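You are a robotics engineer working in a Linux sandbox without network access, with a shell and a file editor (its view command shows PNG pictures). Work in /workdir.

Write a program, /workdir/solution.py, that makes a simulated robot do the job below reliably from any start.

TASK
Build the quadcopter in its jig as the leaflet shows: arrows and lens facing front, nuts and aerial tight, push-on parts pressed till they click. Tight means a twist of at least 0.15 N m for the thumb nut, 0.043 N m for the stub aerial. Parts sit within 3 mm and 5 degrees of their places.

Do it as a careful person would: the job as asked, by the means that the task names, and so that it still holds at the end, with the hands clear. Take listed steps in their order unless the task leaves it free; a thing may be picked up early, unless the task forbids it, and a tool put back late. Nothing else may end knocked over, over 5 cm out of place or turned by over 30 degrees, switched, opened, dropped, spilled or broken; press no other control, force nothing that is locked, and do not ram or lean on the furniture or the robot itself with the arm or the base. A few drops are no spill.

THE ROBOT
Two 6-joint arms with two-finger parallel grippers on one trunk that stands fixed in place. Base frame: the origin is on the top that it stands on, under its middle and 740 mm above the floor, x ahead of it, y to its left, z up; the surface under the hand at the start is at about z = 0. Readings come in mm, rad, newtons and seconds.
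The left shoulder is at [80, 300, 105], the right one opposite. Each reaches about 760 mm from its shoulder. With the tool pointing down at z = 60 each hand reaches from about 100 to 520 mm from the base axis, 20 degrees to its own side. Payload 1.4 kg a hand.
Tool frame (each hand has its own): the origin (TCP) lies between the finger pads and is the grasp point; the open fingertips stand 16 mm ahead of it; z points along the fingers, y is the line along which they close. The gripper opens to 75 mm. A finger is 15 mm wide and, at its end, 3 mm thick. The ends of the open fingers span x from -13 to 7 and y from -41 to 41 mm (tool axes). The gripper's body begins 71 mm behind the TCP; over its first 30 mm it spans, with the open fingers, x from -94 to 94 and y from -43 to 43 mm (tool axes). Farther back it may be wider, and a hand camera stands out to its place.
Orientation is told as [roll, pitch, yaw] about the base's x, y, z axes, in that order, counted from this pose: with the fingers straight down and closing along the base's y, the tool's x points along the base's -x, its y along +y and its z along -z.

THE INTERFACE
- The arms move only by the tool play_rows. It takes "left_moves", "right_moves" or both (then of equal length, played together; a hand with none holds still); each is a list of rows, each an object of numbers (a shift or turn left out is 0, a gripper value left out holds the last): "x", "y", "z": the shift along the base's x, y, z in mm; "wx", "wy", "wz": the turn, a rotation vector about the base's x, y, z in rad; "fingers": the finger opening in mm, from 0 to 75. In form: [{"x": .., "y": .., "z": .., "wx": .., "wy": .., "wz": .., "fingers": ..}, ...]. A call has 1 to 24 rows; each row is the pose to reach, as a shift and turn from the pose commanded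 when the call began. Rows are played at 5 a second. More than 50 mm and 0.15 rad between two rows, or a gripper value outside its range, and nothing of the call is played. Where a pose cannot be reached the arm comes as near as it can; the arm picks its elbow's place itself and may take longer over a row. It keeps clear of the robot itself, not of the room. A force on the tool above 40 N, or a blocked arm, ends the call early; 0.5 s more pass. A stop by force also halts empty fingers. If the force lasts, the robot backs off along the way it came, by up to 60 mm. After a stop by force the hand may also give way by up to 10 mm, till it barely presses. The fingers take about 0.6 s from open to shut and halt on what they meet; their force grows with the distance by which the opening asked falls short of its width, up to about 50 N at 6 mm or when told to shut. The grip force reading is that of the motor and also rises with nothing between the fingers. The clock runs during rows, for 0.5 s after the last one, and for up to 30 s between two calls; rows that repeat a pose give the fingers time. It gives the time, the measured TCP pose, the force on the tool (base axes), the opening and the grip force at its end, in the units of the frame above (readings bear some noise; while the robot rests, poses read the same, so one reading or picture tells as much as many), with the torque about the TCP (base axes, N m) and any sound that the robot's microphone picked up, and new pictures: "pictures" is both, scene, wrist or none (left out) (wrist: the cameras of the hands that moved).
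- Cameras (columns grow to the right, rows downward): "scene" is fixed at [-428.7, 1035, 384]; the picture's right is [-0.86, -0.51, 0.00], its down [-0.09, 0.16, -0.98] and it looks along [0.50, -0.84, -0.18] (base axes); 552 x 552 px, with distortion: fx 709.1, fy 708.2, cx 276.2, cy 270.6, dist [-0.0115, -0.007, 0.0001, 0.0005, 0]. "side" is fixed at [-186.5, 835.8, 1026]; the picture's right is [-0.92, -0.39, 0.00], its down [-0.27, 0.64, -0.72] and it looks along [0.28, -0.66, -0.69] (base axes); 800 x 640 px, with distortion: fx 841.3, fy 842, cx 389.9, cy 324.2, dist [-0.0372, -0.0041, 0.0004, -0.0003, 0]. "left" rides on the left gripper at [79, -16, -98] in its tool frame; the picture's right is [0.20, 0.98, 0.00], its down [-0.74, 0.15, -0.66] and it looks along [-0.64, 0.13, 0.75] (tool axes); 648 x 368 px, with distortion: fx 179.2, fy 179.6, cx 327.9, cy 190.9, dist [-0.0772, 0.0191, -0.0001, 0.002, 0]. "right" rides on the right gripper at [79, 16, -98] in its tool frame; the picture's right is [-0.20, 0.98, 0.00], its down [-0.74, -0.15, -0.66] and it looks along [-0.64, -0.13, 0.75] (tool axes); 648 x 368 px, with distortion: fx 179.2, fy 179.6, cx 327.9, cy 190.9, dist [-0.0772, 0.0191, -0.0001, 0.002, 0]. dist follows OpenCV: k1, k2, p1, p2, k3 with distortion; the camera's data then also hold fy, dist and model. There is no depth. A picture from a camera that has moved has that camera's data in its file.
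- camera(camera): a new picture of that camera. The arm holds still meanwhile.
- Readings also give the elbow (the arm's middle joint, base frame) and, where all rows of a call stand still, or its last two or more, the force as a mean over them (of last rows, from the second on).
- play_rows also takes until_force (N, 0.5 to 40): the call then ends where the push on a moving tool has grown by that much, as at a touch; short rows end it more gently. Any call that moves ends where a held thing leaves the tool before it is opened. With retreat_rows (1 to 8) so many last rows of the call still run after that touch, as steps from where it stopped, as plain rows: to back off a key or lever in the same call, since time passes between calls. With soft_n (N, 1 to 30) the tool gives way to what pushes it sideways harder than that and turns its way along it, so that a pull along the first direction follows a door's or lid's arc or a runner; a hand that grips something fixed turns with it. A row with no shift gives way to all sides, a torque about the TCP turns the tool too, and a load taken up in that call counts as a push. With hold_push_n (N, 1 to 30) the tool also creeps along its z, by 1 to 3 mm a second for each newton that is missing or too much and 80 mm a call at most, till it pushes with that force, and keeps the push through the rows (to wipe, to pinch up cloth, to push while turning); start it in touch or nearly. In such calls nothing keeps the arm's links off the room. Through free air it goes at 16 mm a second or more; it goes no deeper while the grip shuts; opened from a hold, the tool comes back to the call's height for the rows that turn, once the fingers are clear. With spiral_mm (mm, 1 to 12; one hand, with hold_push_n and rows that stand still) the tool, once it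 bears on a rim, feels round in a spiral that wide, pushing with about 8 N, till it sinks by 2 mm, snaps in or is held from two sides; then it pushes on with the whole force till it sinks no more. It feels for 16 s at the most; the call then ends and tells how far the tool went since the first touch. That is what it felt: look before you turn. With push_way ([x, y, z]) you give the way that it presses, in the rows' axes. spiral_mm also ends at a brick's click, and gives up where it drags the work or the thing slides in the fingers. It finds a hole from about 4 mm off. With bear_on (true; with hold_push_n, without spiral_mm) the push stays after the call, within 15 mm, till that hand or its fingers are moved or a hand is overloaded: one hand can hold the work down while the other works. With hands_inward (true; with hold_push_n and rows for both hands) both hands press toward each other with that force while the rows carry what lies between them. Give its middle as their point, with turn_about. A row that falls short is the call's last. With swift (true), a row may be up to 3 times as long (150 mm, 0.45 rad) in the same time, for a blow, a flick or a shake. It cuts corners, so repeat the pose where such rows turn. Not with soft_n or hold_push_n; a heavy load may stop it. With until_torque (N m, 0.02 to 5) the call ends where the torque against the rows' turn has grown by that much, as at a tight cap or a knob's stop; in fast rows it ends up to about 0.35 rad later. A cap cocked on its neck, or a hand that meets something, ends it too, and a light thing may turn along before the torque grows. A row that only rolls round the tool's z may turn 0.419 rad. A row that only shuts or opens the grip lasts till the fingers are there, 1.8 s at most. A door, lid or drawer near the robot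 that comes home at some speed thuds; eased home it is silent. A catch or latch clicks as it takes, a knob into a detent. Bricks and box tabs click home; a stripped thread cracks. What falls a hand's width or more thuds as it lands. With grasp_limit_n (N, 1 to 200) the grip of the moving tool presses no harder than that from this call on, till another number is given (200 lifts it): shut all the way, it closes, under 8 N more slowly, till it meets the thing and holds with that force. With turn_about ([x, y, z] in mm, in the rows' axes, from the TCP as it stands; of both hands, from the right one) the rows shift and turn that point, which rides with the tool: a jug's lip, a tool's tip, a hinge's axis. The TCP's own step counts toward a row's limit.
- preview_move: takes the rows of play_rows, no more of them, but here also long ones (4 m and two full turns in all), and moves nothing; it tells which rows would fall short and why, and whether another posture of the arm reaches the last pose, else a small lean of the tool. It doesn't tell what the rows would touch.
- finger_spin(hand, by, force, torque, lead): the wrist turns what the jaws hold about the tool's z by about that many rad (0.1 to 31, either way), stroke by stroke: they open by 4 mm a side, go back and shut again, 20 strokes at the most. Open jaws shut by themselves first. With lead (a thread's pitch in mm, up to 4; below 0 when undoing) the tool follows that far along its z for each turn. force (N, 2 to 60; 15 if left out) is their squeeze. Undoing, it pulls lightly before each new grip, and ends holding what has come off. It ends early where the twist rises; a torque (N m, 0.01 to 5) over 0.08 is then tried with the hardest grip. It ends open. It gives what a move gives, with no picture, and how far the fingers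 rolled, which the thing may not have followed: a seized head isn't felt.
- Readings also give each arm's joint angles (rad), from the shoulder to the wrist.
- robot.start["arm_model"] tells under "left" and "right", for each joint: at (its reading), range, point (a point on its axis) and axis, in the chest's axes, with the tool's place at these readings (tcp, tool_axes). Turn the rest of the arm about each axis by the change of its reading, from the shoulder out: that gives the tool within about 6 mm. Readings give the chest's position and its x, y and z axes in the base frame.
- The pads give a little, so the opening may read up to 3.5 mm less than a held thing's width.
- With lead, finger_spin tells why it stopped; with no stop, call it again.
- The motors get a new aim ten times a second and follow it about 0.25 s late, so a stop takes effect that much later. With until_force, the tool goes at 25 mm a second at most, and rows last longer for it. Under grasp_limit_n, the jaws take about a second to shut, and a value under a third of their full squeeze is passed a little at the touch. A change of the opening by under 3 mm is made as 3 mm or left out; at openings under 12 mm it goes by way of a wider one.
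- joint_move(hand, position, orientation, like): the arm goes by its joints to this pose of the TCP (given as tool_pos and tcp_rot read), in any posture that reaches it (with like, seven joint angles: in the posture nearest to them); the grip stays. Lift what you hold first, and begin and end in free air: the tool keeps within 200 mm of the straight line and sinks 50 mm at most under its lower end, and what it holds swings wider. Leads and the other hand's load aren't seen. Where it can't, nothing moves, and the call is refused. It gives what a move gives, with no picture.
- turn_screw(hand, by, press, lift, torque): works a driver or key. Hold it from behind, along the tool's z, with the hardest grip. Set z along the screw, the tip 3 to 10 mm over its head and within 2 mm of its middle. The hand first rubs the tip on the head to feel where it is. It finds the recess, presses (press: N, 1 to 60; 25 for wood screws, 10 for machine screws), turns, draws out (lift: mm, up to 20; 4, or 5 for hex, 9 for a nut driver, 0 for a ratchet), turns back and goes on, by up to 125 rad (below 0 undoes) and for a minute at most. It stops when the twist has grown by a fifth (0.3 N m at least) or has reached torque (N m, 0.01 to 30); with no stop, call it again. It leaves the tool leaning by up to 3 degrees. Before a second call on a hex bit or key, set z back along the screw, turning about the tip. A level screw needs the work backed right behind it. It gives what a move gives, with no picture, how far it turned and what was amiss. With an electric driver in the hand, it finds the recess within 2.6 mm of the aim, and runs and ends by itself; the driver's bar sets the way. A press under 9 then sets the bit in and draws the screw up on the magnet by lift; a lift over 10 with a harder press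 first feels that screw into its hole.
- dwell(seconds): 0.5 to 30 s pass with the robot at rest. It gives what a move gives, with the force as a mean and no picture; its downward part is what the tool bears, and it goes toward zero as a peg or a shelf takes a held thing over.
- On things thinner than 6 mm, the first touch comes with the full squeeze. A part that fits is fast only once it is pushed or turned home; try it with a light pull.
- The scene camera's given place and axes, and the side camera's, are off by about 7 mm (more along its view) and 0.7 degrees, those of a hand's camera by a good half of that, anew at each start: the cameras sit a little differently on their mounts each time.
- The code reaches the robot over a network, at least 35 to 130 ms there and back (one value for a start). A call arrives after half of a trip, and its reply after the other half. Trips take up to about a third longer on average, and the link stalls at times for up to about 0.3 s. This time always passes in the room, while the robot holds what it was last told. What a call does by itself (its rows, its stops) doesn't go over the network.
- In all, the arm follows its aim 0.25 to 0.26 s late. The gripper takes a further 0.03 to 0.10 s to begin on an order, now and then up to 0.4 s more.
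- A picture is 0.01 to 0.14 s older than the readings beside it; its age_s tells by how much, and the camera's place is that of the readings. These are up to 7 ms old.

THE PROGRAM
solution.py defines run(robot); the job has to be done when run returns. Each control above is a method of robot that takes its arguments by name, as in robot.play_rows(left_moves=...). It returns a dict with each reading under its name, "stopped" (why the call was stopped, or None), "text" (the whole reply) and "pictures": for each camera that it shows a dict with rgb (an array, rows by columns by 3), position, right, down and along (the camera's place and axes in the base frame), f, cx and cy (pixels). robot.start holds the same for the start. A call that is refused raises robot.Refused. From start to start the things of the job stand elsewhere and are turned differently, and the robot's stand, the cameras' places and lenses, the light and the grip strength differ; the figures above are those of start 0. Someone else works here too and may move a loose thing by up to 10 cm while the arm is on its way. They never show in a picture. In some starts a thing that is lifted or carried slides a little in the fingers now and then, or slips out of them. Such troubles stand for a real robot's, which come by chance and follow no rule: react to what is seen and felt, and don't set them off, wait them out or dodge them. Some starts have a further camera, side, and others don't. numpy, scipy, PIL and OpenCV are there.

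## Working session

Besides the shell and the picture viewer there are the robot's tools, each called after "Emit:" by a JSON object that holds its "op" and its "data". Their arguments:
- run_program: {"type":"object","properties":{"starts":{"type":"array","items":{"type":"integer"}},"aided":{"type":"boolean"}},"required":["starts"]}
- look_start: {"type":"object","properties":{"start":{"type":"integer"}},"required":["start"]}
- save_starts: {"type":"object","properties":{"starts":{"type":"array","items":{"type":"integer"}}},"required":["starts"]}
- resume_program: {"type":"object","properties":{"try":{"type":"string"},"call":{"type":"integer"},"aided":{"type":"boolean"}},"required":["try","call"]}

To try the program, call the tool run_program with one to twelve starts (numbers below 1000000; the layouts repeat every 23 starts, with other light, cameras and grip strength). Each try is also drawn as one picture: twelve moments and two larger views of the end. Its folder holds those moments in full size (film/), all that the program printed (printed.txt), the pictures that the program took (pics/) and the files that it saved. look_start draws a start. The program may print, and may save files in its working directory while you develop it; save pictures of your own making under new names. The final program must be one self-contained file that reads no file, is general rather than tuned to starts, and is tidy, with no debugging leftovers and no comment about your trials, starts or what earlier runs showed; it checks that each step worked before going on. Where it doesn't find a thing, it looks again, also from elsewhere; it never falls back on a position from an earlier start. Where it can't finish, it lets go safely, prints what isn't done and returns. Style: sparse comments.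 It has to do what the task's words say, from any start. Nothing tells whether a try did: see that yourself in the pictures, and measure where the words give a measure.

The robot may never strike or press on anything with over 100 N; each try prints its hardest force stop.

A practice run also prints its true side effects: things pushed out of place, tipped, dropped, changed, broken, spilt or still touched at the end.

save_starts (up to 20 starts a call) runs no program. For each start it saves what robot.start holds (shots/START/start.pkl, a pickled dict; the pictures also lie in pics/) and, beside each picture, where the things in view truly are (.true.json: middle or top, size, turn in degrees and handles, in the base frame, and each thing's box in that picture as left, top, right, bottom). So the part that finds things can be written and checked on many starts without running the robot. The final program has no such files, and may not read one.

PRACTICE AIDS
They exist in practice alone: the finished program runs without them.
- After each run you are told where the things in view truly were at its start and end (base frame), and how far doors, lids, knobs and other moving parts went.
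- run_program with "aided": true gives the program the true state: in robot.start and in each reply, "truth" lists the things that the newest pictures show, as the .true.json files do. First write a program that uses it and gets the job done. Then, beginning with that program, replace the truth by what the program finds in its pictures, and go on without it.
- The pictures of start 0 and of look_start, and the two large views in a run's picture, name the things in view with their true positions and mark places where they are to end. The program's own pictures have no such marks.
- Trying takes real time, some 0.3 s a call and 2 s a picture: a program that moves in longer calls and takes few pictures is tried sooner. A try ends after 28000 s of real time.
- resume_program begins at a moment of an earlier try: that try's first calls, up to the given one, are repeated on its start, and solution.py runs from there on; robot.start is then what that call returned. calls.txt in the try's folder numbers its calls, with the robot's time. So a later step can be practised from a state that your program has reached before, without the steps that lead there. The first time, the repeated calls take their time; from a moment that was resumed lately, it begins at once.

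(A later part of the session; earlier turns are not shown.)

```bash
cd /workdir && cat src/f_find.py src/g_hand.py
```

```text
# ---------------------------------------------------------------- finding things in a picture

def tones(rgb):
    """Brightness and two colour ratios, on a logarithmic scale."""
    log = np.log(np.maximum(rgb, 0) + 12)
    return np.stack([log.mean(-1), log[..., 0] - log[..., 1], log[..., 2] - log[..., 1]], -1)


def likeness(seen, wanted, slack=0.33):
    """How well (0 to 1) tones match, allowing for shade and sheen."""
    d, depth = seen - wanted, norm(wanted[..., 1:])
    way = unit(wanted[..., 1:] + 1e-6)
    along, across = (d[..., 1:] * way).sum(-1), d[..., 1] * way[..., 1] - d[..., 2] * way[..., 0]
    return np.exp(-0.5 * ((d[..., 0] / slack) ** 2 + (along / (0.05 + 0.3 * depth)) ** 2
                          + (across / (0.05 + 0.13 * depth)) ** 2))


def grid(lo, hi, step):
    return np.stack(np.meshgrid(np.arange(lo[0], hi[0], step), np.arange(lo[1], hi[1], step)), -1)


def even_out(view, on_table, table_colour):
    """Scales the picture so that the table has its usual colour everywhere; on_table marks every fourth pixel."""
    small = cv2.resize(view.raw, on_table.shape[::-1], interpolation=cv2.INTER_AREA)
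    d = tones(small) - tones(table_colour)
    plain = on_table & (norm(d[..., 1:]) < 0.06) & (abs(d[..., 0]) < 0.6)
    usual = np.median(d[plain, 0]) if plain.sum() > 100 else 0
    shade = cv2.medianBlur(np.uint8(128 + 200 * np.where(plain, d[..., 0], usual)), 25)
    light = np.exp(cv2.resize(cv2.blur(np.float32(shade), (9, 9)), tuple(view.size)) / 200 - 0.64)
    view.image = np.float32(view.raw * (TABLE / table_colour) / light[..., None])
    view.tones = np.float32(tones(cv2.GaussianBlur(view.image, (0, 0), 0.7)))
    d = view.tones - tones(TABLE)
    view.bare = np.float32(np.exp(-0.5 * ((d[..., 0] / np.where(d[..., 0] > 0, 0.14, 0.2)) ** 2
                                          + (norm(d[..., 1:]) / 0.04) ** 2)))


def blots(view, colour, mask=True):
    """Patches of a colour within the mask: middle and area in pixels."""
    colour = np.array(colour, float)
    like = np.max([likeness(view.tones, np.float32(tones(c))) for c in (colour, 0.68 * colour, 0.6 * colour + 0.3 * colour.mean())], 0)
    found = np.uint8((like * (1 - view.bare) > 0.45) & mask)
    found = cv2.morphologyEx(found, cv2.MORPH_CLOSE, np.ones((3, 3)))
    _, _, stats, middles = cv2.connectedComponentsWithStats(found)
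    return [(m, a) for m, a in zip(middles[1:], stats[1:, cv2.CC_STAT_AREA]) if a >= 12]


class Look:
    """What a body would look like in a view, on a thinned-out set of pixels."""

    def __init__(self, view, body, pixels=500, others=()):
        uv = view.project(apply(body.T, body.model.corners))
        lo, hi = np.clip(uv.min(0) - 3, -60, view.size), np.clip(uv.max(0) + 4, 1, view.size + 60)
        step = max(1.0, np.sqrt(np.prod(np.maximum(hi - lo, 1)) / pixels))
        uv = grid(lo, np.maximum(hi, lo + 1), step)
        which, solid, depth, colour = view.trace([body, *others], view.rays(uv))
        own = (which == 0).reshape(uv.shape[:2])
        self.whole = (view.trace([body], view.rays(uv))[0] == 0).sum() if others else own.sum()
        self.uv, self.wanted, self.solid = uv[own], tones(colour[which == 0]), solid[which == 0]
        self.area = (step * depth[which == 0].mean() / view.focal[0]) ** 2 if own.any() else 0.0

    def scores(self, view, shifts):
        """Per shift and pixel: 1 where the picture shows the body, below 0 where it shows bare table."""
        uv = self.uv + shifts[:, None]
        like, bare = likeness(view.sample(uv, view.tones), self.wanted), view.sample(uv, view.bare)
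        return (like * (1 - bare) - (1 - like) * (0.1 + 0.6 * bare)) * view.inside(uv, 0)


def resting(kind, rest, at, turn):
    return pose([at[0], at[1], 0], rz(turn)) @ kind.rests[rest]


def guesses(view, kind, rest, middle, reach):
    """Poses in which a part would account for a patch of colour, the likeliest first."""
    T = kind.rests[rest]
    key = apply(T, kind.key_middle)
    at = view.on_plane(middle, key[2])[0]
    span = 2 * PI / (kind.fold or 1) if rest == 0 else 2 * PI
    turns = [0] if not kind.fold and abs(T[2, 2]) > 0.9 else np.arange(0, span - 0.01, 5 * DEG if kind.radius > 40 else 15 * DEG)
    shifts = grid((-reach, -reach), (reach + 0.1, reach + 0.1), reach / 3).reshape(-1, 2)
    found = []
    for turn in turns:
        body = Body(kind.model, resting(kind, rest, at - rz(turn) @ key, turn))
        look = Look(view, body)
        if len(look.uv) > 5:
            total = look.scores(view, shifts).sum(1) * look.area
            found.append((total.max(), turn, shifted(body.T, view.on_plane(middle + shifts[total.argmax()], key[2])[0] - at)))
    kept = []
    for total, turn, T in sorted(found, key=lambda f: -f[0]):
        if total > 0.8 * max(f[0] for f in found) and all(abs(wrap(turn - t, span)) > 0.7 for t, _ in kept):
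            kept.append((turn, T))
    return [T for _, T in kept[:4]]


class Part(Body):
    """state is loose, held or fitted; rest tells in which of its kind's ways a loose part lies."""

    def __init__(self, kind, T, rest=0):
        super().__init__(kind.model, T)
        self.kind, self.rest, self.state = kind, rest, 'loose'

    def middle(self):
        return apply(self.T, self.kind.middle)

    def looks_right(self):
        return self.shown > 0.5 and self.match > 0.1 and self.support > 0.45 and self.support + self.match > 0.85

    def seems_there(self):
        """A milder test, for a part that is expected and lies in the gripper's shadow."""
        return self.match > -0.15 and self.support + max(self.match, 0) > 0.42


def backdrop(bodies, around, within=170):
    return [Body(b.model, b.T, tracked=False) for b in bodies if norm(b.T[:3, 3] - around) < within]


def refit(view, part, others, shift=4, coarse=0, turn=8):
    """A loose part as this view has it, judged."""
    seen = Part(part.kind, part.T, part.rest)
    seen.spread = spread_of((shift, shift, 0.02), (0.02, 0.02, turn))
    others = backdrop(others, part.T[:3, 3])
    fit([view], [seen, *others], (4, 2.5, 1.5), coarse)
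    judge(view, seen, others)
    return seen


def explain(view, middle, area, kinds, others, any_rest=False):
    """The part that best accounts for a patch of colour, or None."""
    found = []
    for kind in kinds:
        scale = view.focal[0] / norm(view.on_plane(middle, 10)[0] - view.T[:3, 3])
        if 0.2 < area / scale ** 2 / kind.key_area < 4.5:
            for rest in range(len(kind.rests)) if any_rest else kind.usual:
                found += [refit(view, Part(kind, T, rest), others)
                          for T in guesses(view, kind, rest, middle, max(3, 0.3 * scale * kind.radius))]
    return max(found, key=lambda part: part.merit, default=None)


def judge(view, body, others=()):
    """Leaves in the body the share of its area that looks right (match) and that area in square mm (merit)."""
    look = Look(view, body, 2500, view.with_riders(list(others)))
    scores = look.scores(view, np.zeros((1, 2)))[0]
    body.match = scores.mean() if len(scores) > 5 else 0.0
    body.shown = len(scores) and view.inside(look.uv, 0).mean() * len(scores) / look.whole
    body.merit = scores.sum() * look.area * (0.3 + body.support)


def find_jig(view):
    """The jig in a view whose pose is only roughly known, or None."""
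    best = None
    for middle, area in blots(view, YELLOW):
        at = view.on_plane(middle, DECK)[0]
        if not 40 < area * (norm(at - view.T[:3, 3]) / view.focal[0]) ** 2 < 1500 or norm((at[:2] - [300, 0]) / [170, 220]) > 1:
            continue
        for T in guesses(view, JIG, 0, middle, 9):
            rough = Body(JIG.model, T)
            judge(view, rough)
            for farther in (0, -0.07, 0.07) if rough.match > 0.1 else ():
                body = Body(JIG.model, shifted(T, farther * (at - view.T[:3, 3])), spread_of(15, 4))
                fit([view], [body], (10, 7, 5, 4, 3, 2))
                if body.extent > 500 and body.support > (best.support if best else 0.45):
                    best = body
    return best


# ---------------------------------------------------------------- one arm

BAND = np.array([0.15, 0.27, 0.2, 0.17, 0.17, 0.15]) * DEG
STIFFNESS = np.array([80., 80, 80, 10, 10, 10])
ROW_KEYS = ('x', 'y', 'z', 'wx', 'wy', 'wz')


class Fault(Exception):
    """A step went wrong, and may be tried again."""


class Moved(Fault):
    """A part no longer lies where it was seen."""


class GiveUp(Exception):
    """The job cannot be finished."""


class Hand:
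    """An arm with its gripper and camera.

    q is what the joints read and aim what they were last told; friction keeps the two up to BAND apart.
    load is the part in the fingers and grip its pose in the camera's frame. failed lists postures that went wrong.
    """

    def __init__(self, robot, side, calibration):
        self.robot, self.side, self.cal = robot, side, calibration
        self.q = self.load = self.grip = self.held_gap = None
        self.sounds = []
        self.lag, self.finger_fits, self.table_colours, self.failed = 0.0, [], [], []
        self.read(robot.start)
        self.aim = self.q

    def read(self, reply):
        turn = Rotation.from_euler('xyz', reply[self.side + '_tcp_rot']).as_matrix() @ DOWN
        q = joints(self.side, pose(reply[self.side + '_tool_pos'], turn))
        if self.q is not None:
            self.lag = np.clip(self.lag + (q[0] - self.q[0]) / (0.08 * DEG), -1, 1)
        self.q, self.reply = q, reply
        self.sounds += [str(reply['heard'])] if reply.get('heard') else []
        self.gap, self.force = reply[self.side + '_finger_gap'], np.array(reply[self.side + '_force'])

    def frames(self, q=None):
        return self.cal.frames(self.side, self.q if q is None else q, self.lag)

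    def tool(self, q=None):
        return self.frames(q)[..., -1, :, :] @ FLANGE

    def camera(self):
        return self.tool() @ self.cal.mount(self.side)

    def readings(self, T):
        return self.cal.readings(self.side, T, self.lag)

    def play(self, aims, fingers=None, look=False, **how):
        """Plays joint aims as rows and tells why they were stopped, if they were. fingers maps rows to openings."""
        for k in range(0, len(aims), 24):
            start = forward(self.side, self.aim)
            steps = np.array([gap_between(T, start) for T in forward(self.side, aims[k:k + 24])])
            for before, step in zip(steps[:, 3:], steps[1:, 3:]):
                step -= 2 * PI * unit(step) * (norm(step - before) > PI)
            rows = [dict(zip(ROW_KEYS, step.tolist())) for step in steps]
            for row, gap in (fingers or {}).items():
                if k <= row < k + 24:
                    rows[row - k]['fingers'] = float(gap)
            try:
                self.read(self.robot.play_rows(**{self.side + '_moves': rows}, pictures='wrist' if look else 'none', **how))
            except self.robot.Refused as refusal:
                raise Fault(f'a move was refused: {refusal}') from None
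            stopped = self.reply['stopped'] or 'short' in self.reply['text'] and 'fell short'
            self.aim = self.q if stopped else aims[k:k + 24][-1]
            if self.load and self.gap < self.held_gap - 6:
                raise Fault(f'the {self.load.kind.name} has slipped out')
            if stopped:
                return stopped
        return None

    def sweep(self, q, stride=40):
        """Goes straight through joint space, easing in and out."""
        lead = np.where(abs(q - self.q) > 0.3 * DEG, np.sign(q - self.q) * BAND, self.aim - self.q)
        T = forward(self.side, np.linspace(self.aim, q + lead, 21))
        moves, turns = norm(np.diff(T[:, :3, 3], axis=0)), norm(norm(np.diff(T[:, :3, :3], axis=0))) / np.sqrt(2)
        steps = np.r_[0.4, np.ones(int(20 * max(moves.max() / stride, turns.max() / 0.125))), 0.6, 0.25, 0.06]
        aims = self.aim + (steps.cumsum() / steps.sum())[:, None] * (q + lead - self.aim)
        stopped = self.play(aims)
        if not stopped and abs(self.q - q).max() > 1.5 * DEG:
            note('slow', said(self), self.q, q)
            stopped = self.play(np.array([self.aim] * 4))
            note('then', self.q)
        miss = gap_between(forward(self.side, q), forward(self.side, self.q))
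        if stopped or norm(miss[:3]) > 12 or norm(miss[3:]) > 5 * DEG:
            note('held up', said(self), self.q, q)
            self.aim = self.q
            raise Fault(f'the {self.side} arm was held up on its way')
        self.aim = self.aim + 0.4 * (self.q - q)

    def line(self, T, stride=10, **how):
        """Goes in a straight line to a true pose."""
        here = self.tool()
        step = gap_between(T, here)
        n = int(max(norm(step[:3]) / stride, norm(step[3:]) / 0.1)) + 1
        q = self.readings(np.array([nudged(here, step * k / n) for k in range(n + 1)]))
        if slack(q).min() < 0:
            raise Fault(f'the {self.side} arm cannot reach there')
        way, lead = q[-1] - q[0], self.aim - self.q
        lead = np.where(abs(way) > 0.07 * DEG, np.sign(way) * np.maximum(np.sign(way) * lead, 0.8 * BAND), lead)
        return self.play(q[1:] + np.clip(lead, -3 * BAND, 3 * BAND), **how)

    def settle(self, T, within=0.7, tries=3):
        """Takes out what friction has left between the tool and a pose."""
        for _ in range(tries):
            miss = gap_between(T, self.tool())
            if norm(miss[:3] * [1, 1, 0.7]) < within and norm(miss[3:]) < within * DEG:
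                break
            self.line(T)

    def rise(self, height):
        """Goes straight up, as far as the arm reaches."""
        ups = np.array([shifted(self.tool(), h * UP) for h in np.linspace(height, 1, 9)])
        within = slack(self.readings(ups)) > 0.005
        if within.any():
            self.line(ups[within.argmax()])

    def bear_down(self, T, force):
        """Pushes straight down on what holds the tool up at T, and tells how high the tool then truly is."""
        q = self.readings(T)
        frames = links(self.side, q)
        torques = force * np.cross(joint_axes(frames), forward(self.side, q)[:3, 3] - frames[:, :3, 3])[:, 2] / 1000
        flex = torques * self.cal.errors[self.side][FLEX]
        self.ease(q - flex - torques / STIFFNESS)
        return self.tool(self.q + flex)[2, 3]

    def ease(self, aim, rest=2):
        """Shifts the aim gently, and waits there for so many rows."""
        step = gap_between(forward(self.side, aim), forward(self.side, self.aim))
        n = int(max(norm(step[:3]) / 8, norm(step[3:]) / 0.05)) + 1
        return self.play(np.vstack([np.linspace(self.aim, aim, n + 1)[1:]] + [aim] * rest))

    def fingers(self, gap):
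        self.play(np.array([self.aim] * 3), {0: gap})

    def picture(self):
        self.play(self.aim[None], look=True)
        view = View(self.reply['pictures'][self.side], self.camera())
        view.side, view.q, view.lag, view.gap = self.side, self.q, self.lag, self.gap
        return view

    def find_mount(self, view):
        """Places the camera on the gripper by where it sees the open fingers."""
        seen, fingers = copy.copy(view), Body(gripper_model(round(self.gap)), np.eye(4))
        seen.T, seen.spread, seen.riders = MOUNT[self.side], spread_of(2.6, 0.4), []
        fit([seen], [fingers], (7, 4, 2.5))
        if fingers.support > 0.55:
            self.finger_fits.append(gap_between(seen.T, MOUNT[self.side]))
            self.cal.set_mount(self.side, np.median(self.finger_fits, 0), seen.doubt)
```

```bash
cd /workdir && cat src/h_cell.py
```

```text
# ---------------------------------------------------------------- the workplace

GAZES = np.array([rz(a) @ ry(-p) @ rx(s) @ DOWN for a in np.arange(24) * PI / 12
                  for p in (-0.35, -0.15, 0, 0.15, 0.3, 0.45, 0.65) for s in (-0.4, -0.2, 0, 0.2, 0.4)])
PARKED = np.array([0, -0.25, 1.8, 1.4, PI / 2, 0])
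RAISED = np.array([0, 0.1, 1.2, 1.45, PI / 2, 0])
RETREATS = [(20, 0, 0), (45, 0, 0), (30, 25, 0), (55, 45, 0), (100, 0, 0), (90, 70, 0), (160, 40, 0)] + [
    (up, back, turn * PI / 4) for up, back in ((25, 30), (8, 35), (50, 70)) for turn in (4, 2, -2, 1, -1, 3, -3, 0)]
SIGHT = unit(np.array([0, -0.42, 1]))
FLOOR_GRID = grid((-60, -720), (860, 680), 4)


def best_run(gains, places):
    """The ends of the stretch with the largest sum, and that sum."""
    total = np.r_[0, gains.cumsum()]
    end = (total - np.minimum.accumulate(total)).argmax()
    start = total[:end + 1].argmin()
    edges = np.r_[places - 2, places[-1] + 2]
    return edges[start], edges[end], total[end] - total[start]


class Cell:
    """The two arms, what they have found, and their ways through it."""

    def __init__(self, robot):
        self.cal = Calibration()
        self.hands = [Hand(robot, side, self.cal) for side in SIDES]
        self.jig, self.parts, self.views, self.surveyed = None, [], [], False
        self.table, self.table_turn = np.array([[-20., -425.], [735., 340.]]), 0.0
        self.leaflet, self.measured = (455, -330, 330), False
        self.lay_ground()

    def other(self, hand):
        return self.hands[1 - self.hands.index(hand)]

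    def off_table(self, points):
        """Distances beyond the table's front, right, back and left edges."""
        local = points[..., :2] @ rz(self.table_turn)[:2, :2]
        return np.concatenate([self.table[0] - local, local - self.table[1]], -1)

    def lay_ground(self):
        """The heights of all that never moves. Walls stand at the back and right, other work lies on the left."""
        x, y = Heights.cells()
        beyond = self.off_table(np.stack([x, y], -1))
        ground = 70. * (beyond[..., 3] > 20) + 230. * (beyond[..., 3] > 110) * self.measured
        ground += 900. * ((beyond[..., 1:3] > 15 * self.measured).any(-1) | (np.hypot(np.maximum(x, 0), y) < 28))
        ground += np.select([np.hypot(x, y) < r for r in (40, 51, 57)], [112, 72, 52])
        for side in SIDES:
            u, v = (x, y) - apply(self.cal.foot(side), SHOULDER[side])[:2, None, None]
            ground += np.select([np.hypot(u, v) < 46, (abs(u + 7) < 43) & (abs(v) < 106)], [170, 60])
        foot, right, left = self.leaflet
        u, v = beyond[..., 2] + self.table[1, 0], beyond[..., 3] + self.table[1, 1]
        ground = np.maximum(ground, np.clip((u - foot) * 1.6 + 6, 0, 265) * ((v > right - 4) & (v < left + 4)))
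        self.ground = np.float32(ground)
        self.remap()

    def heights_without(self, part, to_come=()):
        return Heights(self.ground, [apply(b.T, s.points) for b in [*self.standing(part), *to_come] for s in b.model.solids])

    def remap(self):
        """Until the parts are known, anything may stand on the table."""
        self.heights = self.heights_without(None) if self.surveyed else Heights(np.maximum(self.ground, 62))

    def room(self, hand, q, extra=10):
        frames = hand.frames(q)
        load = None if hand.load is None else apply(self.cal.mount(hand.side) @ hand.grip, hand.load.kind.skin)
        return np.minimum(self.heights.room(hand.side, frames, hand.gap, extra, load),
                          apart(frames, self.other(hand).frames()) + 5)

    def clear_way(self, hand, a, b, extra=10, least=6):
        return self.room(hand, np.linspace(a, b, int(abs(b - a).max() / 0.025) + 3), extra).min() > least

    def ways_out(self, hand, q):
        """This posture, and roomy ones above or beside it to which the way from it is clear."""
        T = hand.tool(q)
        inward = unit((SHOULDER[hand.side] - T[:3, 3]) * [1, 1, 0])
        found = hand.readings(np.array([shifted(T, up * UP + rz(turn) @ inward * back) for up, back, turn in RETREATS]))
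        extra = 1 if self.room(hand, q, 1) > -3 else -5
        least, ways = min(4, self.room(hand, q, extra) - 1), [q]
        for way in found[slack(found) > 0.02]:
            if len(ways) < 7 and self.room(hand, way) > 6 and self.clear_way(hand, q, way, extra, least):
                ways.append(way)
        return ways

    def route(self, hand, q, start=None):
        if slack(q) < 0:
            return None
        starts, ends = self.ways_out(hand, hand.q if start is None else start), self.ways_out(hand, q)
        for i, j in sorted(itertools.product(range(len(starts)), range(len(ends))), key=sum):
            if self.clear_way(hand, starts[i], ends[j]):
                return [starts[i]] * (i > 0) + [ends[j]] + [q] * (j > 0)
        for via in [PARKED, *(np.where(np.arange(6) % 5, raised, share * starts[0] + (1 - share) * q)
                              for raised in (PARKED, RAISED) for share in (0.5, 0, 1, 0.25, 0.75))]:
            i = next((i for i, way in enumerate(starts) if self.clear_way(hand, way, via)), None)
            j = next((j for j, way in enumerate(ends) if i is not None and self.clear_way(hand, via, way)), None)
            if j is not None:
                return [starts[i]] * (i > 0) + [via, ends[j]] + [q] * (j > 0)
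        return None

    def park(self, hand):
        if abs(hand.q - PARKED).max() > 0.15:
            self.travel(hand, PARKED, False)

    def travel(self, hand, q, make_way=True):
        if make_way:
            self.park(self.other(hand))
        way = self.route(hand, q)
        if way is None:
            raise Fault(f'the {hand.side} arm has no free way')
        for step in way:
            hand.sweep(step)

    # ------------------------------------------------------------ looking

    def viewpoints(self, hand, target, distances):
        """Postures that look at a point, with how slanted the view is and the distance."""
        mount = self.cal.mount(hand.side)
        ray = mount[:3, :3] @ SIGHT
        T = np.array([pose(target - R @ (mount[:3, 3] + d * ray), R) for R in GAZES for d in distances])
        q, slant = hand.readings(T), np.arccos(-T[:, 2, :3] @ ray)
        good = np.flatnonzero((slack(q) > 0.1) & (q[:, 2] < 2.5) & (slant < 1.0))
        good = good[self.room(hand, q[good], 16) > 18] if len(good) else good
        return q[good], slant[good], np.tile(distances, len(GAZES))[good]

    def look_from(self, hand, postures, cost):
        """A picture from the cheapest of the postures that the arm can get to."""
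        for k in np.argsort(cost)[:6]:
            if self.route(hand, postures[k]):
                with contextlib.suppress(Fault):
                    self.travel(hand, postures[k])
                    return self.look(hand)
        return None

    def look_at(self, hand, target, distance=250, slant=0.0):
        self.park(self.other(hand))
        q, slants, distances = self.viewpoints(hand, target, distance * np.array([0.85, 1, 1.15, 1.35]))
        return self.look_from(hand, q, 1.5 * (slants - slant) ** 2 + abs(distances - distance) / 150
                              + 0.1 * abs(q - hand.q).max(1, initial=0))

    def look(self, hand):
        view = hand.picture()
        self.place_view(view)
        self.tone(hand, view)
        return view

    def place_view(self, view):
        mount = self.cal.mount(view.side)
        view.T = self.cal.tool(view.side, view.q, view.lag) @ mount
        view.riders = [(gripper_model(round(view.gap)), inv(mount))]

    def on_table(self, spots):
        return (self.off_table(spots).max(-1) < 3) & (Heights.lookup(self.ground, spots) < 10)

    def tone(self, hand, view):
        """Evens out a picture's colours and marks where loose parts could show."""
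        pixels = grid((1.5, 1.5), view.size, 4)
        shape, spots = pixels.shape[:2], view.on_plane(pixels, 0)
        unhidden = view.trace(view.with_riders([]), view.rays(pixels))[0] < 0
        free = unhidden & self.on_table(spots)
        likely = free | unhidden & self.on_table(view.on_plane(pixels, 30))
        view.free = cv2.resize(np.uint8(likely.reshape(shape)), tuple(view.size), interpolation=cv2.INTER_NEAREST) > 0
        if self.jig:
            free &= abs(apply(inv(self.jig.T), spots)[:, :2]).max(1) > 99
        free = free.reshape(shape)
        small = cv2.resize(view.raw, free.shape[::-1], interpolation=cv2.INTER_AREA)[free]
        if len(small) > 300:
            blueness = tones(small) @ [0, -1, 1]
            hand.table_colours.append(np.median(small[blueness > np.percentile(blueness, 85) - 0.1], 0))
        even_out(view, free, np.median(hand.table_colours or [TABLE], 0))

    def measure_table(self):
        """Finds the table's edges and the leaflet's foot from where the pictures show bare table."""
        spots = np.concatenate([FLOOR_GRID, 0 * FLOOR_GRID[..., :1]], -1)
        votes = 0
        for view in self.views:
            self.place_view(view)
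            local = apply(inv(view.T), spots)
            uv = view.pixels(local)
            tone = view.sample(uv, view.tones) - tones(TABLE)
            votes += ((norm(tone[..., 1:]) < 0.055) & (abs(tone[..., 0]) < 0.55) & view.inside(uv, 2)
                      & (local[..., 2] > 0.35 * norm(local)) & (norm(local) < 750))
        us, vs, best = FLOOR_GRID[0, :, 0], FLOOR_GRID[:, 0, 1], None
        for turn in np.arange(-6, 6.1, 0.5) * DEG:
            cells = np.float32((FLOOR_GRID @ rz(-turn)[:2, :2] - FLOOR_GRID[0, 0]) / 4)
            bare = cv2.remap(np.float32(votes >= 2), cells, None, cv2.INTER_LINEAR)
            right, left, across = best_run(bare[:, (us > 120) & (us < 480)].mean(1) - 0.3, vs)
            _, back, along = best_run(bare[(vs > right) & (vs < left)].mean(0) - 0.2, us)
            if best is None or across + along > best[0]:
                best = across + along, turn, bare, right, left, back
        _, self.table_turn, bare, right, left, back = best
        self.table, self.measured = np.array([[-20, right], [back, left]]), True
        u, v = self.jig.T[:2, 3] @ rz(self.table_turn)[:2, :2]
        foot = best_run(np.where(us > u + 104, 0.5 - bare[abs(vs - v) < 130].mean(0), -1), us)[0]
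        strip = 0.35 - bare[:, (us > foot + 6) & (us < foot + 50)].mean(1)
        self.leaflet = (foot, *best_run(np.where(abs(vs - v) < 300, strip, -1), vs)[:2])
        self.lay_ground()

    def survey(self, shift=0):
        """Pictures of the whole table."""
        spots = grid((130 + shift / 2, self.table[0, 1] + 110 + shift), self.table[1] - 60, 230)
        spots = np.c_[spots.reshape(-1, 2), np.zeros(spots[..., 0].size)] @ rz(-self.table_turn)
        spots = spots[(Heights.lookup(self.ground, spots) < 60) & (norm(spots - self.jig.T[:3, 3]) > 70)]
        views = []
        for hand, sign in zip(self.hands, (1, -1)):
            own = spots[sign * spots[:, 1] > 0]
            for spot in own[np.argsort(np.arctan2(*(own - SHOULDER[hand.side])[:, 1::-1].T))]:
                views.append(self.look_at(hand, spot))
        return [view for view in views if view]

    def sight_jig(self, view):
        """Finds the jig in a view and learns the arm's errors from it."""
        seen = None
        if self.jig and any(s[0] == view.side for s in self.cal.sightings):
            seen = Body(self.jig.model, self.jig.T, spread_of(8, 3))
            fit([view], [seen], (6, 4, 3, 2), coarse=12)
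        if seen is None or seen.support < 0.58:
            seen = find_jig(view)
        if seen is None or seen.support < 0.5 or seen.extent < 450:
            return False
        if self.jig is None:
            self.jig = Body(JIG.model, resting(JIG, 0, seen.T[:2, 3], heading(seen.T)))
            self.jig.anchor = self.jig.T, spread_of((100, 100, 0.01), (0.01, 0.01, 30))
        self.cal.add(view, self.jig, seen.T, 4 * seen.doubt + spread_of(0.35, 0.1))
        self.cal.solve(3)
        return True

    def calibrate(self, hand):
        """Looks at the jig from postures that differ as much as can be."""
        self.park(self.other(hand))
        been, sighted = [], 0
        for _ in range(16):
            centre = self.jig.T[:3, 3] if self.jig else np.array([360., 0, 0])
            q, slant, _ = self.viewpoints(hand, centre + 15 * UP, np.array([205, 250, 310] if sighted > 1 else [260, 300]))
            novelty = np.min([norm((q - b) * [1.5, 2, 2, 1.5, 1.5, 0.7]) for b in been], 0) if been else 0
            view = self.look_from(hand, q, (0.8 if sighted > 1 else 3) * slant ** 2 - novelty)
            been.append(hand.q)
            if view is not None:
                hand.find_mount(view)
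                self.place_view(view)
                self.views.append(view)
                sighted += self.sight_jig(view)
            if sighted >= 7:
                return
        raise Fault(f'the {hand.side} camera has not found the jig')

    # ------------------------------------------------------------ finding the parts

    def standing(self, but=None):
        return [self.jig] + [part for part in self.parts if part.state != 'held' and part is not but]

    def missing(self, kind):
        return kind.count - sum(part.kind is kind for part in self.parts)

    def second_looks(self, part, views):
        """The part as the nearest views that take it in have it."""
        near = [(norm(part.middle() - view.T[:3, 3]), k) for k, view in enumerate(views)
                if view.inside(view.project(part.middle()), 12)]
        looks = []
        for distance, k in sorted(near):
            if distance < 430 and len(looks) < 4:
                seen = refit(views[k], part, self.standing(part), 6, 4)
                looks += [(views[k], seen)] * int(seen.shown > 0.75)
        return looks

    def find_parts(self, views, any_rest=False):
        """Adds the parts that are missing, as far as the views show them."""
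        for key in dict.fromkeys(kind.key for kind in KINDS):
            kinds = [kind for kind in KINDS if kind.key == key]
            if not any(map(self.missing, kinds)):
                continue
            seeds = [(norm(view.on_plane(middle, 10)[0] - view.T[:3, 3]), view, middle, area)
                     for view in views for middle, area in blots(view, key, view.free)]
            tried = []
            for distance, view, middle, area in sorted(seeds, key=lambda seed: seed[0]):
                at = view.on_plane(middle, 10)[0]
                patch = view.rays(middle + grid((-2, -2), (3, 3), 2))
                if distance > 480 or not any(map(self.missing, kinds)):
                    break
                if sum(norm(at - t) < 15 for t in tried) > 3 or (view.trace(self.standing(), patch)[0] >= 0).any():
                    continue
                part = explain(view, middle, area, kinds, self.standing(), any_rest)
                tried += [at] * (part is not None)
                if part and self.missing(part.kind) and part.looks_right() and self.on_table(part.middle()):
                    looks = [(v, seen) for v, seen in self.second_looks(part, views) if v is not view]
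                    if not looks or np.mean([seen.looks_right() for _, seen in looks]) > 0.3:
                        self.parts.append(part)
                        self.learn_from(part, [(view, part)] + looks)

    def learn_from(self, part, looks):
        """Uses the lines of sight to a loose part to learn the arms' errors away from the jig."""
        part.mark = Body(part.model, part.T)
        part.mark.anchor = part.T, spread_of((50, 50, 0.2), (0.1, 0.1, 40))
        for view, seen in looks:
            if seen.looks_right():
                ray = unit(seen.T[:3, 3] - view.T[:3, 3])
                doubt = spread_of(0.9, 20)
                doubt[:3, :3] += 12 ** 2 * np.outer(ray, ray)
                self.cal.add(view, part.mark, seen.T, doubt)

    def take_stock(self):
        """Learns the arms' errors, the table and the parts."""
        for hand in self.hands:
            self.park(hand)
        for hand in self.hands:
            self.calibrate(hand)
            self.park(hand)
            self.views.append(self.look(hand))
        for shift in (0, 115, -50):
            self.measure_table()
            self.views += self.survey(shift)
            self.measure_table()
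            for view in self.views:
                self.tone(self.hands[SIDES.index(view.side)], view)
            self.find_parts(self.views, any_rest=shift < 0)
            self.cal.solve(3)
            for part in self.parts:
                part.T = resting(part.kind, part.rest, part.mark.T[:2, 3] + (part.middle() - part.T[:3, 3])[:2],
                                 heading(part.T @ inv(part.kind.rests[part.rest])))
            if not any(map(self.missing, KINDS)):
                break
        self.jig.anchor = self.jig.T, spread_of(0.01, 0.01)
        pickle.dump([slim(v, True) for v in self.views], open('views.pkl', 'wb'))  # DEV
        self.surveyed, self.views = True, []
        self.remap()

    def review(self, view, around, within=200):
        """Checks the loose parts near a point against a view, and looks for those that have gone."""
        gone = []
        for part in self.parts:
            if part.state == 'loose' and norm(part.middle() - around) < within and norm(part.middle() - view.T[:3, 3]) < 330:
                seen = refit(view, part, self.standing(part), 4, 5)
                if seen.looks_right():
                    part.T = seen.T if norm(part.middle() - around) < 20 else part.T
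                elif seen.shown > 0.8 and not seen.seems_there():
                    note('gone', view, seen, part.kind.name)
                    gone.append(part)
        if gone:
            self.find_again(gone, [view])
        return not gone

    def find_again(self, gone, views):
        self.parts = [part for part in self.parts if part not in gone]
        self.find_parts(views, any_rest=True)
        self.search([part.kind for part in gone], [part.middle() for part in gone], views)

    def search(self, kinds, near=(), views=()):
        """Looks for missing parts, first near some points and then all over the table."""
        self.surveyed, views = False, list(views)
        self.remap()
        for point, distance, hand in itertools.product(near, (280, 210), self.hands):
            if any(map(self.missing, kinds)) and not hand.load:
                views += filter(None, [self.look_at(hand, point, distance)])
                self.find_parts(views, any_rest=True)
        for shift in (0, 115):
            if any(map(self.missing, kinds)):
                self.find_parts(self.survey(shift), any_rest=True)
        self.surveyed = True
        self.remap()
```

```bash
cd /workdir && cat src/i_plan.py src/j_goals.py src/k_handle.py
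```

```text
# ---------------------------------------------------------------- planning grasps

# The fingers close along axis on point, reach depth past it and stay floor above the table. A hold with a
# penalty only serves for carrying.
Hold = collections.namedtuple('Hold', 'point axis width depth floor penalty round', defaults=[0, False])
Leg = collections.namedtuple('Leg', 'cost hand hold grasp source target rest last')
ALONG_X, ALONG_Y, ALONG_Z = (1, 0, 0), (0, 1, 0), (0, 0, 1)
HOLDS = {ARM: [Hold((x, 0, 4.2), ALONG_Y, 16.2, 4, 0.3, 0.3 * (x != -70)) for x in (-70, -83, -50, -28)]
         + [Hold((0, 0, 15), ALONG_Y, 23.4, 8, 5.5, 0.1, True)],
         BOARD: [Hold((0, 0, 10.5), axis, 27, 7, 4) for axis in (ALONG_X, ALONG_Y)],
         NUT: [Hold((0, 0, 14.3), ALONG_Y, 25, 7, 5, 0, True)],
         CONTROLLER: [Hold((0, 0, 6.5), axis, 32, 6, 1.2) for axis in (ALONG_X, ALONG_Y)],
         DOME: [Hold((0, 0, 20), ALONG_Y, 55, 10, 8, 0, True)],
         BATTERY: [Hold((0, 0, 18), ALONG_X, 29, 7, 10), Hold((0, 0, 18), ALONG_Y, 56, 7, 10)]
         + [Hold((0, y, 18), ALONG_X, 29, 7, 4, 0.3) for y in (-18, 18)],
         NOSE: [Hold((0, 0, 15), ALONG_Y, 21.9, 7, 7.5), Hold((-3.5, 0, 16), ALONG_X, 27, 7, 4, 0.3)],
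         PUCK: [Hold((0, 0, 28.5), ALONG_Y, 25.8, 7, 10, 0, True), Hold((0, 0, 7), ALONG_Y, 17.3, 6, 3, 0.3),
                Hold((0, 0, 17), ALONG_Z, 35, 6, 3, 0.5)],
         AERIAL: [Hold((0, 0, 36), ALONG_Y, 12.7, 11, 10, 0, True), Hold((0, 0, 18), ALONG_Y, 13.5, 6, 3, 0.3)],
         TEAL_PROP: [Hold((0, 0, 10), ALONG_Y, 12, 6, 4), Hold((0, 0, 11.5), ALONG_Y, 12, 4, 7.2, 0.3, True)]}
HOLDS[ORANGE_PROP] = HOLDS[TEAL_PROP]
SCREWED = (NUT, AERIAL)
HOVER, FINGER_END, REGRASP_COST = 22, 15.8, 4


def opening(hold, taking):
    return min(hold.width + (14 if taking and not hold.penalty else 9), 75)


@functools.cache
def holds(kind, rest, rough):
    """The proper holds, or the rough ones, which may also be askew."""
    if not rough:
        return [hold for hold in HOLDS[kind] if not hold.penalty]
    R, found = kind.rests[rest][:3, :3], []
    for hold in HOLDS[kind]:
        any_way = hold.round and abs(R[2, 2]) > 0.9
        turns = (0,) if any_way and not kind.fold else range(0, 180, 15) if any_way else (0, -14, 14, -28, 28)
        for turn, cant in itertools.product(np.array(turns) * DEG, (0, -0.25, 0.25)):
            axis, askew = rz(turn) @ R @ hold.axis, 0 if any_way else abs(turn)
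            found.append(hold._replace(axis=tuple(unit(axis + cant * UP) @ R), round=any_way, floor=min(hold.floor, 7.2),
                                       width=hold.width / np.cos(askew) + 14 * np.tan(askew) + 12 * abs(cant),
                                       penalty=0.1 + hold.penalty + 4 * askew + 8 * abs(cant)))
    return found


@functools.lru_cache(4)
def alone(kind, rest):
    return Heights(None, [apply(kind.rests[rest], s.points) for s in kind.model.solids])


@functools.cache
def grasps(kind, rest, hold):
    """Tool poses in the part's frame by which it can be taken from the table."""
    T, found = kind.rests[rest], []
    point, axis = apply(T, hold.point), T[:3, :3] @ hold.axis
    tilts = np.arange(-54, 55, 6) if hold.penalty else np.arange(-36, 37, 9) if rest == 0 else np.r_[-48:-31:2, -14, 0, 14, 32:49:2]
    for y, tilt in itertools.product((axis, -axis) if abs(axis[2]) < 0.3 else (), tilts * DEG):
        z = unit(y * y[2] - UP)
        R = np.c_[np.cross(y, z), y, z] @ ry(tilt)
        spare = point[2] - (hold.floor if rest == 0 else 0.7) - 6.2 * abs(np.sin(tilt)) - abs(y[2]) * opening(hold, True) / 2
        depth = min(hold.depth, spare / -R[2, 2])
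        tool = pose(point + (depth - FINGER_END) * R[:, 2], R)
        body = np.vstack([finger_points(FINGER_ROOT, hold.width + 2), finger_points(FINGER_TIP, hold.width + 5), *HAND.values()])
        if depth > 1 and alone(kind, rest).above(apply(tool, body), 0).min() > -0.5:
            found.append(inv(T) @ tool)
    return np.array(found).reshape(-1, 4, 4)


def twins(kind, T):
    """The poses in which a part looks as it does at T."""
    n = kind.fold or (24 if abs(T[2, 2]) > 0.9 else 1)
    return np.array([T @ pose(R=rz(2 * PI * k / n)) for k in range(n)])


class Planner:
    """Finds the cheapest way to bring a part to its goal, if need be by putting it down and taking it anew.

    places are the poses in which a leg can end, first those at the goal, and to_go what is left to pay from each.
    """

    def __init__(self, cell, part, goal, to_come=()):
        self.cell, self.part, self.kind = cell, part, part.kind
        self.heights = cell.heights_without(part, to_come)
        self.places = twins(self.kind, goal)
        self.ends = len(self.places)
        self.rests, self.to_go = np.zeros(self.ends, int), np.zeros(self.ends)

    def costs(self, hand, poses, grasp, gap, lean, hover=HOVER):
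        """For each grasp (rows) and pose of the part: how awkward it is to hold it there."""
        tools = poses @ grasp[:, None]
        q = hand.readings(tools)
        ease = np.minimum(slack(q), slack(hand.readings(pose(hover * UP) @ tools)))
        cost, good = np.full(ease.shape, np.inf), ease > 0.035
        if good.any():
            frames = hand.frames(q[good])
            free, snug, roomy = (self.heights.room(hand.side, frames, gap, extra) > -0.2 for extra in (-5, 0, 4))
            free &= apart(frames, self.cell.other(hand).frames(PARKED)) > 8
            failures = sum(abs(q[good] - bad).max(1) < 0.2 for bad in hand.failed)
            cost[good] = np.where(free, 0.06 / ease[good] + 1.5 * ~roomy + 15 * ~snug + 6 * failures
                                  + lean * (1 + tools[good][:, 2, 2]), np.inf)
        return cost

    def onward(self, hand, hold, grasp, rest):
        """The cost of bringing the part, so held, to each of the places."""
        ends, gap = self.places[:self.ends], opening(hold, False)
        fitting = np.full((len(grasp), self.ends), np.inf)
        if rest == 0 and not hold.penalty:
            fitting = self.costs(hand, ends, grasp, gap + 5 * (self.kind in SCREWED), 30, ENTRY[self.kind] + 8)
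            if self.kind in SCREWED:
                ahead, behind = (np.cumprod([np.roll(fitting < 15, way * k, 1) for k in range(16)], 0).sum(0) for way in (1, -1))
                fitting = np.where((np.minimum(ahead, behind) > 1) & (ahead + behind > 5), fitting + 40 / (ahead + behind + 1), np.inf)
        return np.c_[fitting, self.costs(hand, self.places[self.ends:], grasp, gap, 8) + REGRASP_COST]

    def stations(self):
        """Ways to put the part down in free places, spread over where the arms work best."""
        kind, spots = self.kind, grid((110, -420), (440, 421), 12).reshape(-1, 2)
        bare = (self.heights.map < 2) & (self.cell.off_table(np.stack(Heights.cells(), -1)).max(-1) < 0)
        free = cv2.distanceTransform(np.uint8(bare), cv2.DIST_L2, 3)
        rests = {0, self.part.rest} | {k for k, T in enumerate(kind.rests) if self.part.T[2, 2] < -0.5 and abs(T[2, 2]) < 0.6}
        found = []
        for rest in rests:
            for turn in np.arange(12 // len(twins(kind, kind.rests[rest])) or 1) * PI / 6:
                outline = cv2.convexHull(np.float32(apply(resting(kind, rest, (0, 0), turn), kind.skin)[:, :2]))[:, 0]
                outline = np.vstack([outline, (outline + np.roll(outline, 1, 0)) / 2, outline / 2])
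                room = Heights.lookup(free, spots[:, None] + outline).min(1)
                for wish in (170, 0), (200, 80), (200, -80), (320, 210), (320, -210), (270, 0), (230, 180), (230, -180):
                    merit = np.where(room > 9, np.minimum(room, 45) - 0.3 * norm(spots - wish), -np.inf)
                    if np.isfinite(merit.max()):
                        found.append((rest, twins(kind, resting(kind, rest, spots[merit.argmax()], turn))))
                        room = np.where(norm(spots - spots[merit.argmax()]) < 35, 0, room)
        return found

    def add_stations(self):
        found = self.stations()
        owner = np.repeat(range(len(found)), [len(poses) for _, poses in found])
        spots, rests, moves = np.concatenate([poses for _, poses in found]), np.array([r for r, _ in found])[owner], []
        self.places, self.rests = np.r_[self.places, spots], np.r_[self.rests, rests]
        for hand, rest in itertools.product(self.cell.hands, set(rests)):
            for hold in holds(self.kind, rest, False):
                grasp = grasps(self.kind, rest, hold)
                if len(grasp):
                    take = self.costs(hand, spots[rests == rest], grasp, opening(hold, True), 8)
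                    moves.append((owner[rests == rest], take, self.onward(hand, hold, grasp, rest)))
        left = np.full(len(found), np.inf)
        for _ in range(4):
            self.to_go = np.r_[np.zeros(self.ends), left[owner]]
            for owners, take, onward in moves:
                np.minimum.at(left, owners, (take + (onward + self.to_go).min(1)[:, None]).min(0))

    def best_leg(self, rough=False):
        sources, rest, options, legs = twins(self.kind, self.part.T), self.part.rest, [], []
        for hand, hold in itertools.product(self.cell.hands, holds(self.kind, rest, rough)):
            grasp = grasps(self.kind, rest, hold)
            take = self.costs(hand, sources, grasp, opening(hold, True), 8) + hold.penalty
            able = np.isfinite(take).any(1)
            if able.any():
                options.append((take.min(), hand, hold, grasp[able], take[able]))
        for least, hand, hold, grasp, take in sorted(options, key=lambda option: option[0]):
            if not rough or len(legs) < 6:
                total = take.min(1)[:, None] + self.onward(hand, hold, grasp, rest) + self.to_go
                g, k = np.unravel_index(total.argmin(), total.shape)
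                if np.isfinite(total[g, k]):
                    legs.append(Leg(total[g, k], hand, hold, grasp[g], sources[take[g].argmin()], self.places[k],
                                    self.rests[k], k < self.ends))
        return min(legs, key=lambda leg: leg.cost, default=None)

    def first_leg(self):
        leg = self.best_leg()
        if leg is None or leg.cost > REGRASP_COST + 1.5:
            self.add_stations()
            leg = self.best_leg()
        if leg is None or leg.cost > 20:
            leg = min(filter(None, [leg, self.best_leg(rough=True)]), key=lambda leg: leg.cost, default=None)
        return leg

    def way_down(self, leg, grasp):
        """Where best to put the part down, given how it truly lies in the fingers."""
        self.add_stations()
        total = self.onward(leg.hand, leg.hold._replace(penalty=1), grasp[None], 0)[0] + np.minimum(self.to_go, 50)
        k = total.argmin()
        return leg._replace(grasp=grasp, target=self.places[k], rest=self.rests[k], last=False) if np.isfinite(total[k]) else None


# ---------------------------------------------------------------- the leaflet

def seat(x, y, z, turn=0.0):
    return pose((x, y, DECK + z), rz(turn))


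# host is the step whose part carries this one; None stands for the base plate.
Step = collections.namedtuple('Step', 'kind seat host', defaults=[None])
ARM_SEATS = [seat(79.9 * a, 79.9 * b, 0, np.arctan2(b, a)) for a, b in CORNERS]
STEPS = ([Step(ARM, T) for T in ARM_SEATS] + [Step(BOARD, seat(0, 0, 5.3))]
         + [Step(NUT, seat(STUD * a, STUD * b, 7.8)) for a, b in CORNERS]
         + [Step(CONTROLLER, seat(0, 0, 18.5), 4), Step(DOME, seat(0, 0, 7.8), 4), Step(BATTERY, seat(68.8, 0, 0)),
            Step(NOSE, seat(-62.7, 0, 0)), Step(PUCK, seat(0, MAST, 0)), Step(AERIAL, seat(0, -MAST, 6.4))]
         + [Step(TEAL_PROP if k % 2 else ORANGE_PROP, T @ pose(20.8 * UP), k) for k, T in enumerate(ARM_SEATS)])
BOLTED = 9
# How high over its seat a part first meets what guides it.
ENTRY = {ARM: 20.8, BOARD: 15.5, NUT: 13, CONTROLLER: 5.6, DOME: 20.1, BATTERY: 7.9, NOSE: 5.2, PUCK: 10, AERIAL: 5.8,
         TEAL_PROP: 7, ORANGE_PROP: 7}


# ---------------------------------------------------------------- taking and leaving parts

class Handler:
    """Takes parts from the table and puts them down on it."""

    def __init__(self, cell):
        self.cell = cell

    def tool_for(self, hand, T, bias=np.eye(4)):
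        """The tool pose that has the held part at T; bias corrects the hand's own reckoning."""
        return inv(bias) @ T @ inv(self.cell.cal.mount(hand.side) @ hand.grip)

    def held_at(self, hand, bias=np.eye(4)):
        return bias @ hand.camera() @ hand.grip

    def descend(self, hand, tool):
        for height in (6, 0):
            hand.line(shifted(tool, height * UP), 10 if height else 3)
            hand.settle(shifted(tool, height * UP), 1.0 if height else 0.8, 2)
            if norm(gap_between(hand.tool(), shifted(tool, height * UP))[:3]) > 3.5:
                note('blocked', gap_between(hand.tool(), tool), hand, said(hand))
                raise Fault(f'the {hand.side} hand has met something')

    def take(self, part, leg):
        cell, hand = self.cell, leg.hand
        view = cell.look_at(hand, part.middle(), 200)
        part.T = leg.source
        if view and not cell.review(view, part.middle()):
            raise Moved('something has been moved')
        hand.fingers(opening(leg.hold, True))
        cell.travel(hand, hand.readings(shifted(part.T @ leg.grasp, HOVER * UP)))
        view = cell.look(hand)
        seen = refit(view, part, cell.standing(part), 4, 6)
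        note('hover', view, seen, gap_between(seen.T, part.T), hand)
        if not seen.seems_there():
            cell.find_again([part], [view])
            raise Moved(f'the {part.kind.name} is not where it was')
        part.T = seen.T if seen.support > 0.3 else part.T
        self.descend(hand, part.T @ leg.grasp)
        hand.fingers(0)
        if not (5 if leg.hold.penalty else leg.hold.width - 4.5) < hand.gap < leg.hold.width + 2:
            raise Fault(f'the fingers have shut on {hand.gap:.0f} mm, which is not the {part.kind.name}')
        view = cell.look(hand)
        seen = refit(view, part, cell.standing(part), 3, 3)
        note('closed', view, seen, gap_between(seen.T, part.T), hand, gap_between(part.T @ leg.grasp, hand.tool()))
        hand.grip = inv(view.T) @ (seen.T if seen.support > 0.25 else part.T)
        hand.load, hand.held_gap, part.state = part, hand.gap, 'held'
        if leg.hold.penalty:
            self.check_grip(hand, view, cell.standing())
        cell.remap()
        hand.rise(HOVER)

    def check_grip(self, hand, view, scene):
        """Finds the held part anew, and tells how far it has slid in the fingers."""
        kind, axes, was = hand.load.kind, (view.T @ inv(self.cell.cal.mount(hand.side)))[:3, :3], view.T @ hand.grip
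        scene, tries = backdrop(scene, was[:3, 3], 220), []
        pivot = (view.T @ inv(self.cell.cal.mount(hand.side)) @ [0, 0, FINGER_END - 5, 1])[:3]
        for swing, wide in [(0, 0), (0, 1), (-0.15, 1), (0.15, 1), (-0.35, 1), (0.35, 1)]:
            seen = Part(kind, pose(pivot, rot(swing * axes[:, 1])) @ pose(-pivot) @ was)
            seen.spread = spread_of((3, 1, 3), (3, 8, 5), axes) if wide else spread_of((0.4, 0.3, 0.4), 0.4, axes)
            fit([view], [seen, *scene], (5, 3, 2, 1.5) if wide else (2, 1.5), 8 * wide)
            judge(view, seen, scene)
            tries.append((seen.support + 0.5 * seen.match - 0.12 * wide, seen))
            if wide and tries[0][0] > max(tries[1][0], 0.35):
                break
        seen = max(tries, key=lambda t: t[0])[1]
        slid = norm(apply(seen.T, kind.model.corners) - apply(was, kind.model.corners)).max() * (seen is not tries[0][1])
        note('held', view, seen, gap_between(seen.T, was), np.round([t[0] for t in tries], 2), 'slid %.1f' % slid)
        hand.grip = inv(view.T) @ seen.T if slid else hand.grip
        return slid

    def let_go(self, hand, gap, T, rest, state):
        part, hand.load = hand.load, None
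        part.T, part.rest, part.state = T, rest, state
        self.cell.remap()
        hand.fingers(gap)
        hand.rise(HOVER)

    def put_down(self, leg, goal):
        cell, hand, part = self.cell, leg.hand, leg.hand.load
        for _ in range(2):
            grasp = inv(cell.cal.mount(hand.side) @ hand.grip)
            if leg.last or norm(gap_between(grasp, leg.grasp)[3:]) > 5 * DEG:
                leg = Planner(cell, part, goal).way_down(leg, grasp)
                if leg is None:
                    raise Fault(f'there is no place to put the {part.kind.name} down')
            cell.travel(hand, hand.readings(shifted(self.tool_for(hand, leg.target), HOVER * UP)))
            if self.check_grip(hand, cell.look(hand), cell.standing()) < 3:
                break
        tool = self.tool_for(hand, leg.target)
        hand.line(shifted(tool, 4 * UP))
        hand.settle(shifted(tool, 4 * UP), 1.0, 2)
        hand.line(shifted(tool, -2 * UP), 2)
        note('down', gap_between(hand.tool(), tool), hand)
        self.let_go(hand, opening(leg.hold, False), leg.target, leg.rest, 'loose')
        view = cell.look(hand)
        seen = refit(view, part, cell.standing(part), 3, 5)
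        note('left', view, seen, gap_between(seen.T, part.T))
        if seen.seems_there():
            part.T = seen.T
            cell.remap()
        else:
            cell.find_again([part], [view])

    def back_off(self, hand):
        """Leaves the hand a little higher than it was, and open unless it holds a part."""
        part = hand.load
        if part and hand.gap < hand.held_gap - 6:
            hand.load, part.T, part.state = None, pose(hand.tool()[:3, 3] * [1, 1, 0]), 'loose'
            self.cell.find_again([part], [self.cell.look(hand)])
        elif self.cell.room(hand, hand.q) < 6:
            hand.ease(hand.q, 0)
            if not part:
                hand.fingers(min(hand.gap + 10, 75))
            hand.rise(HOVER)
```

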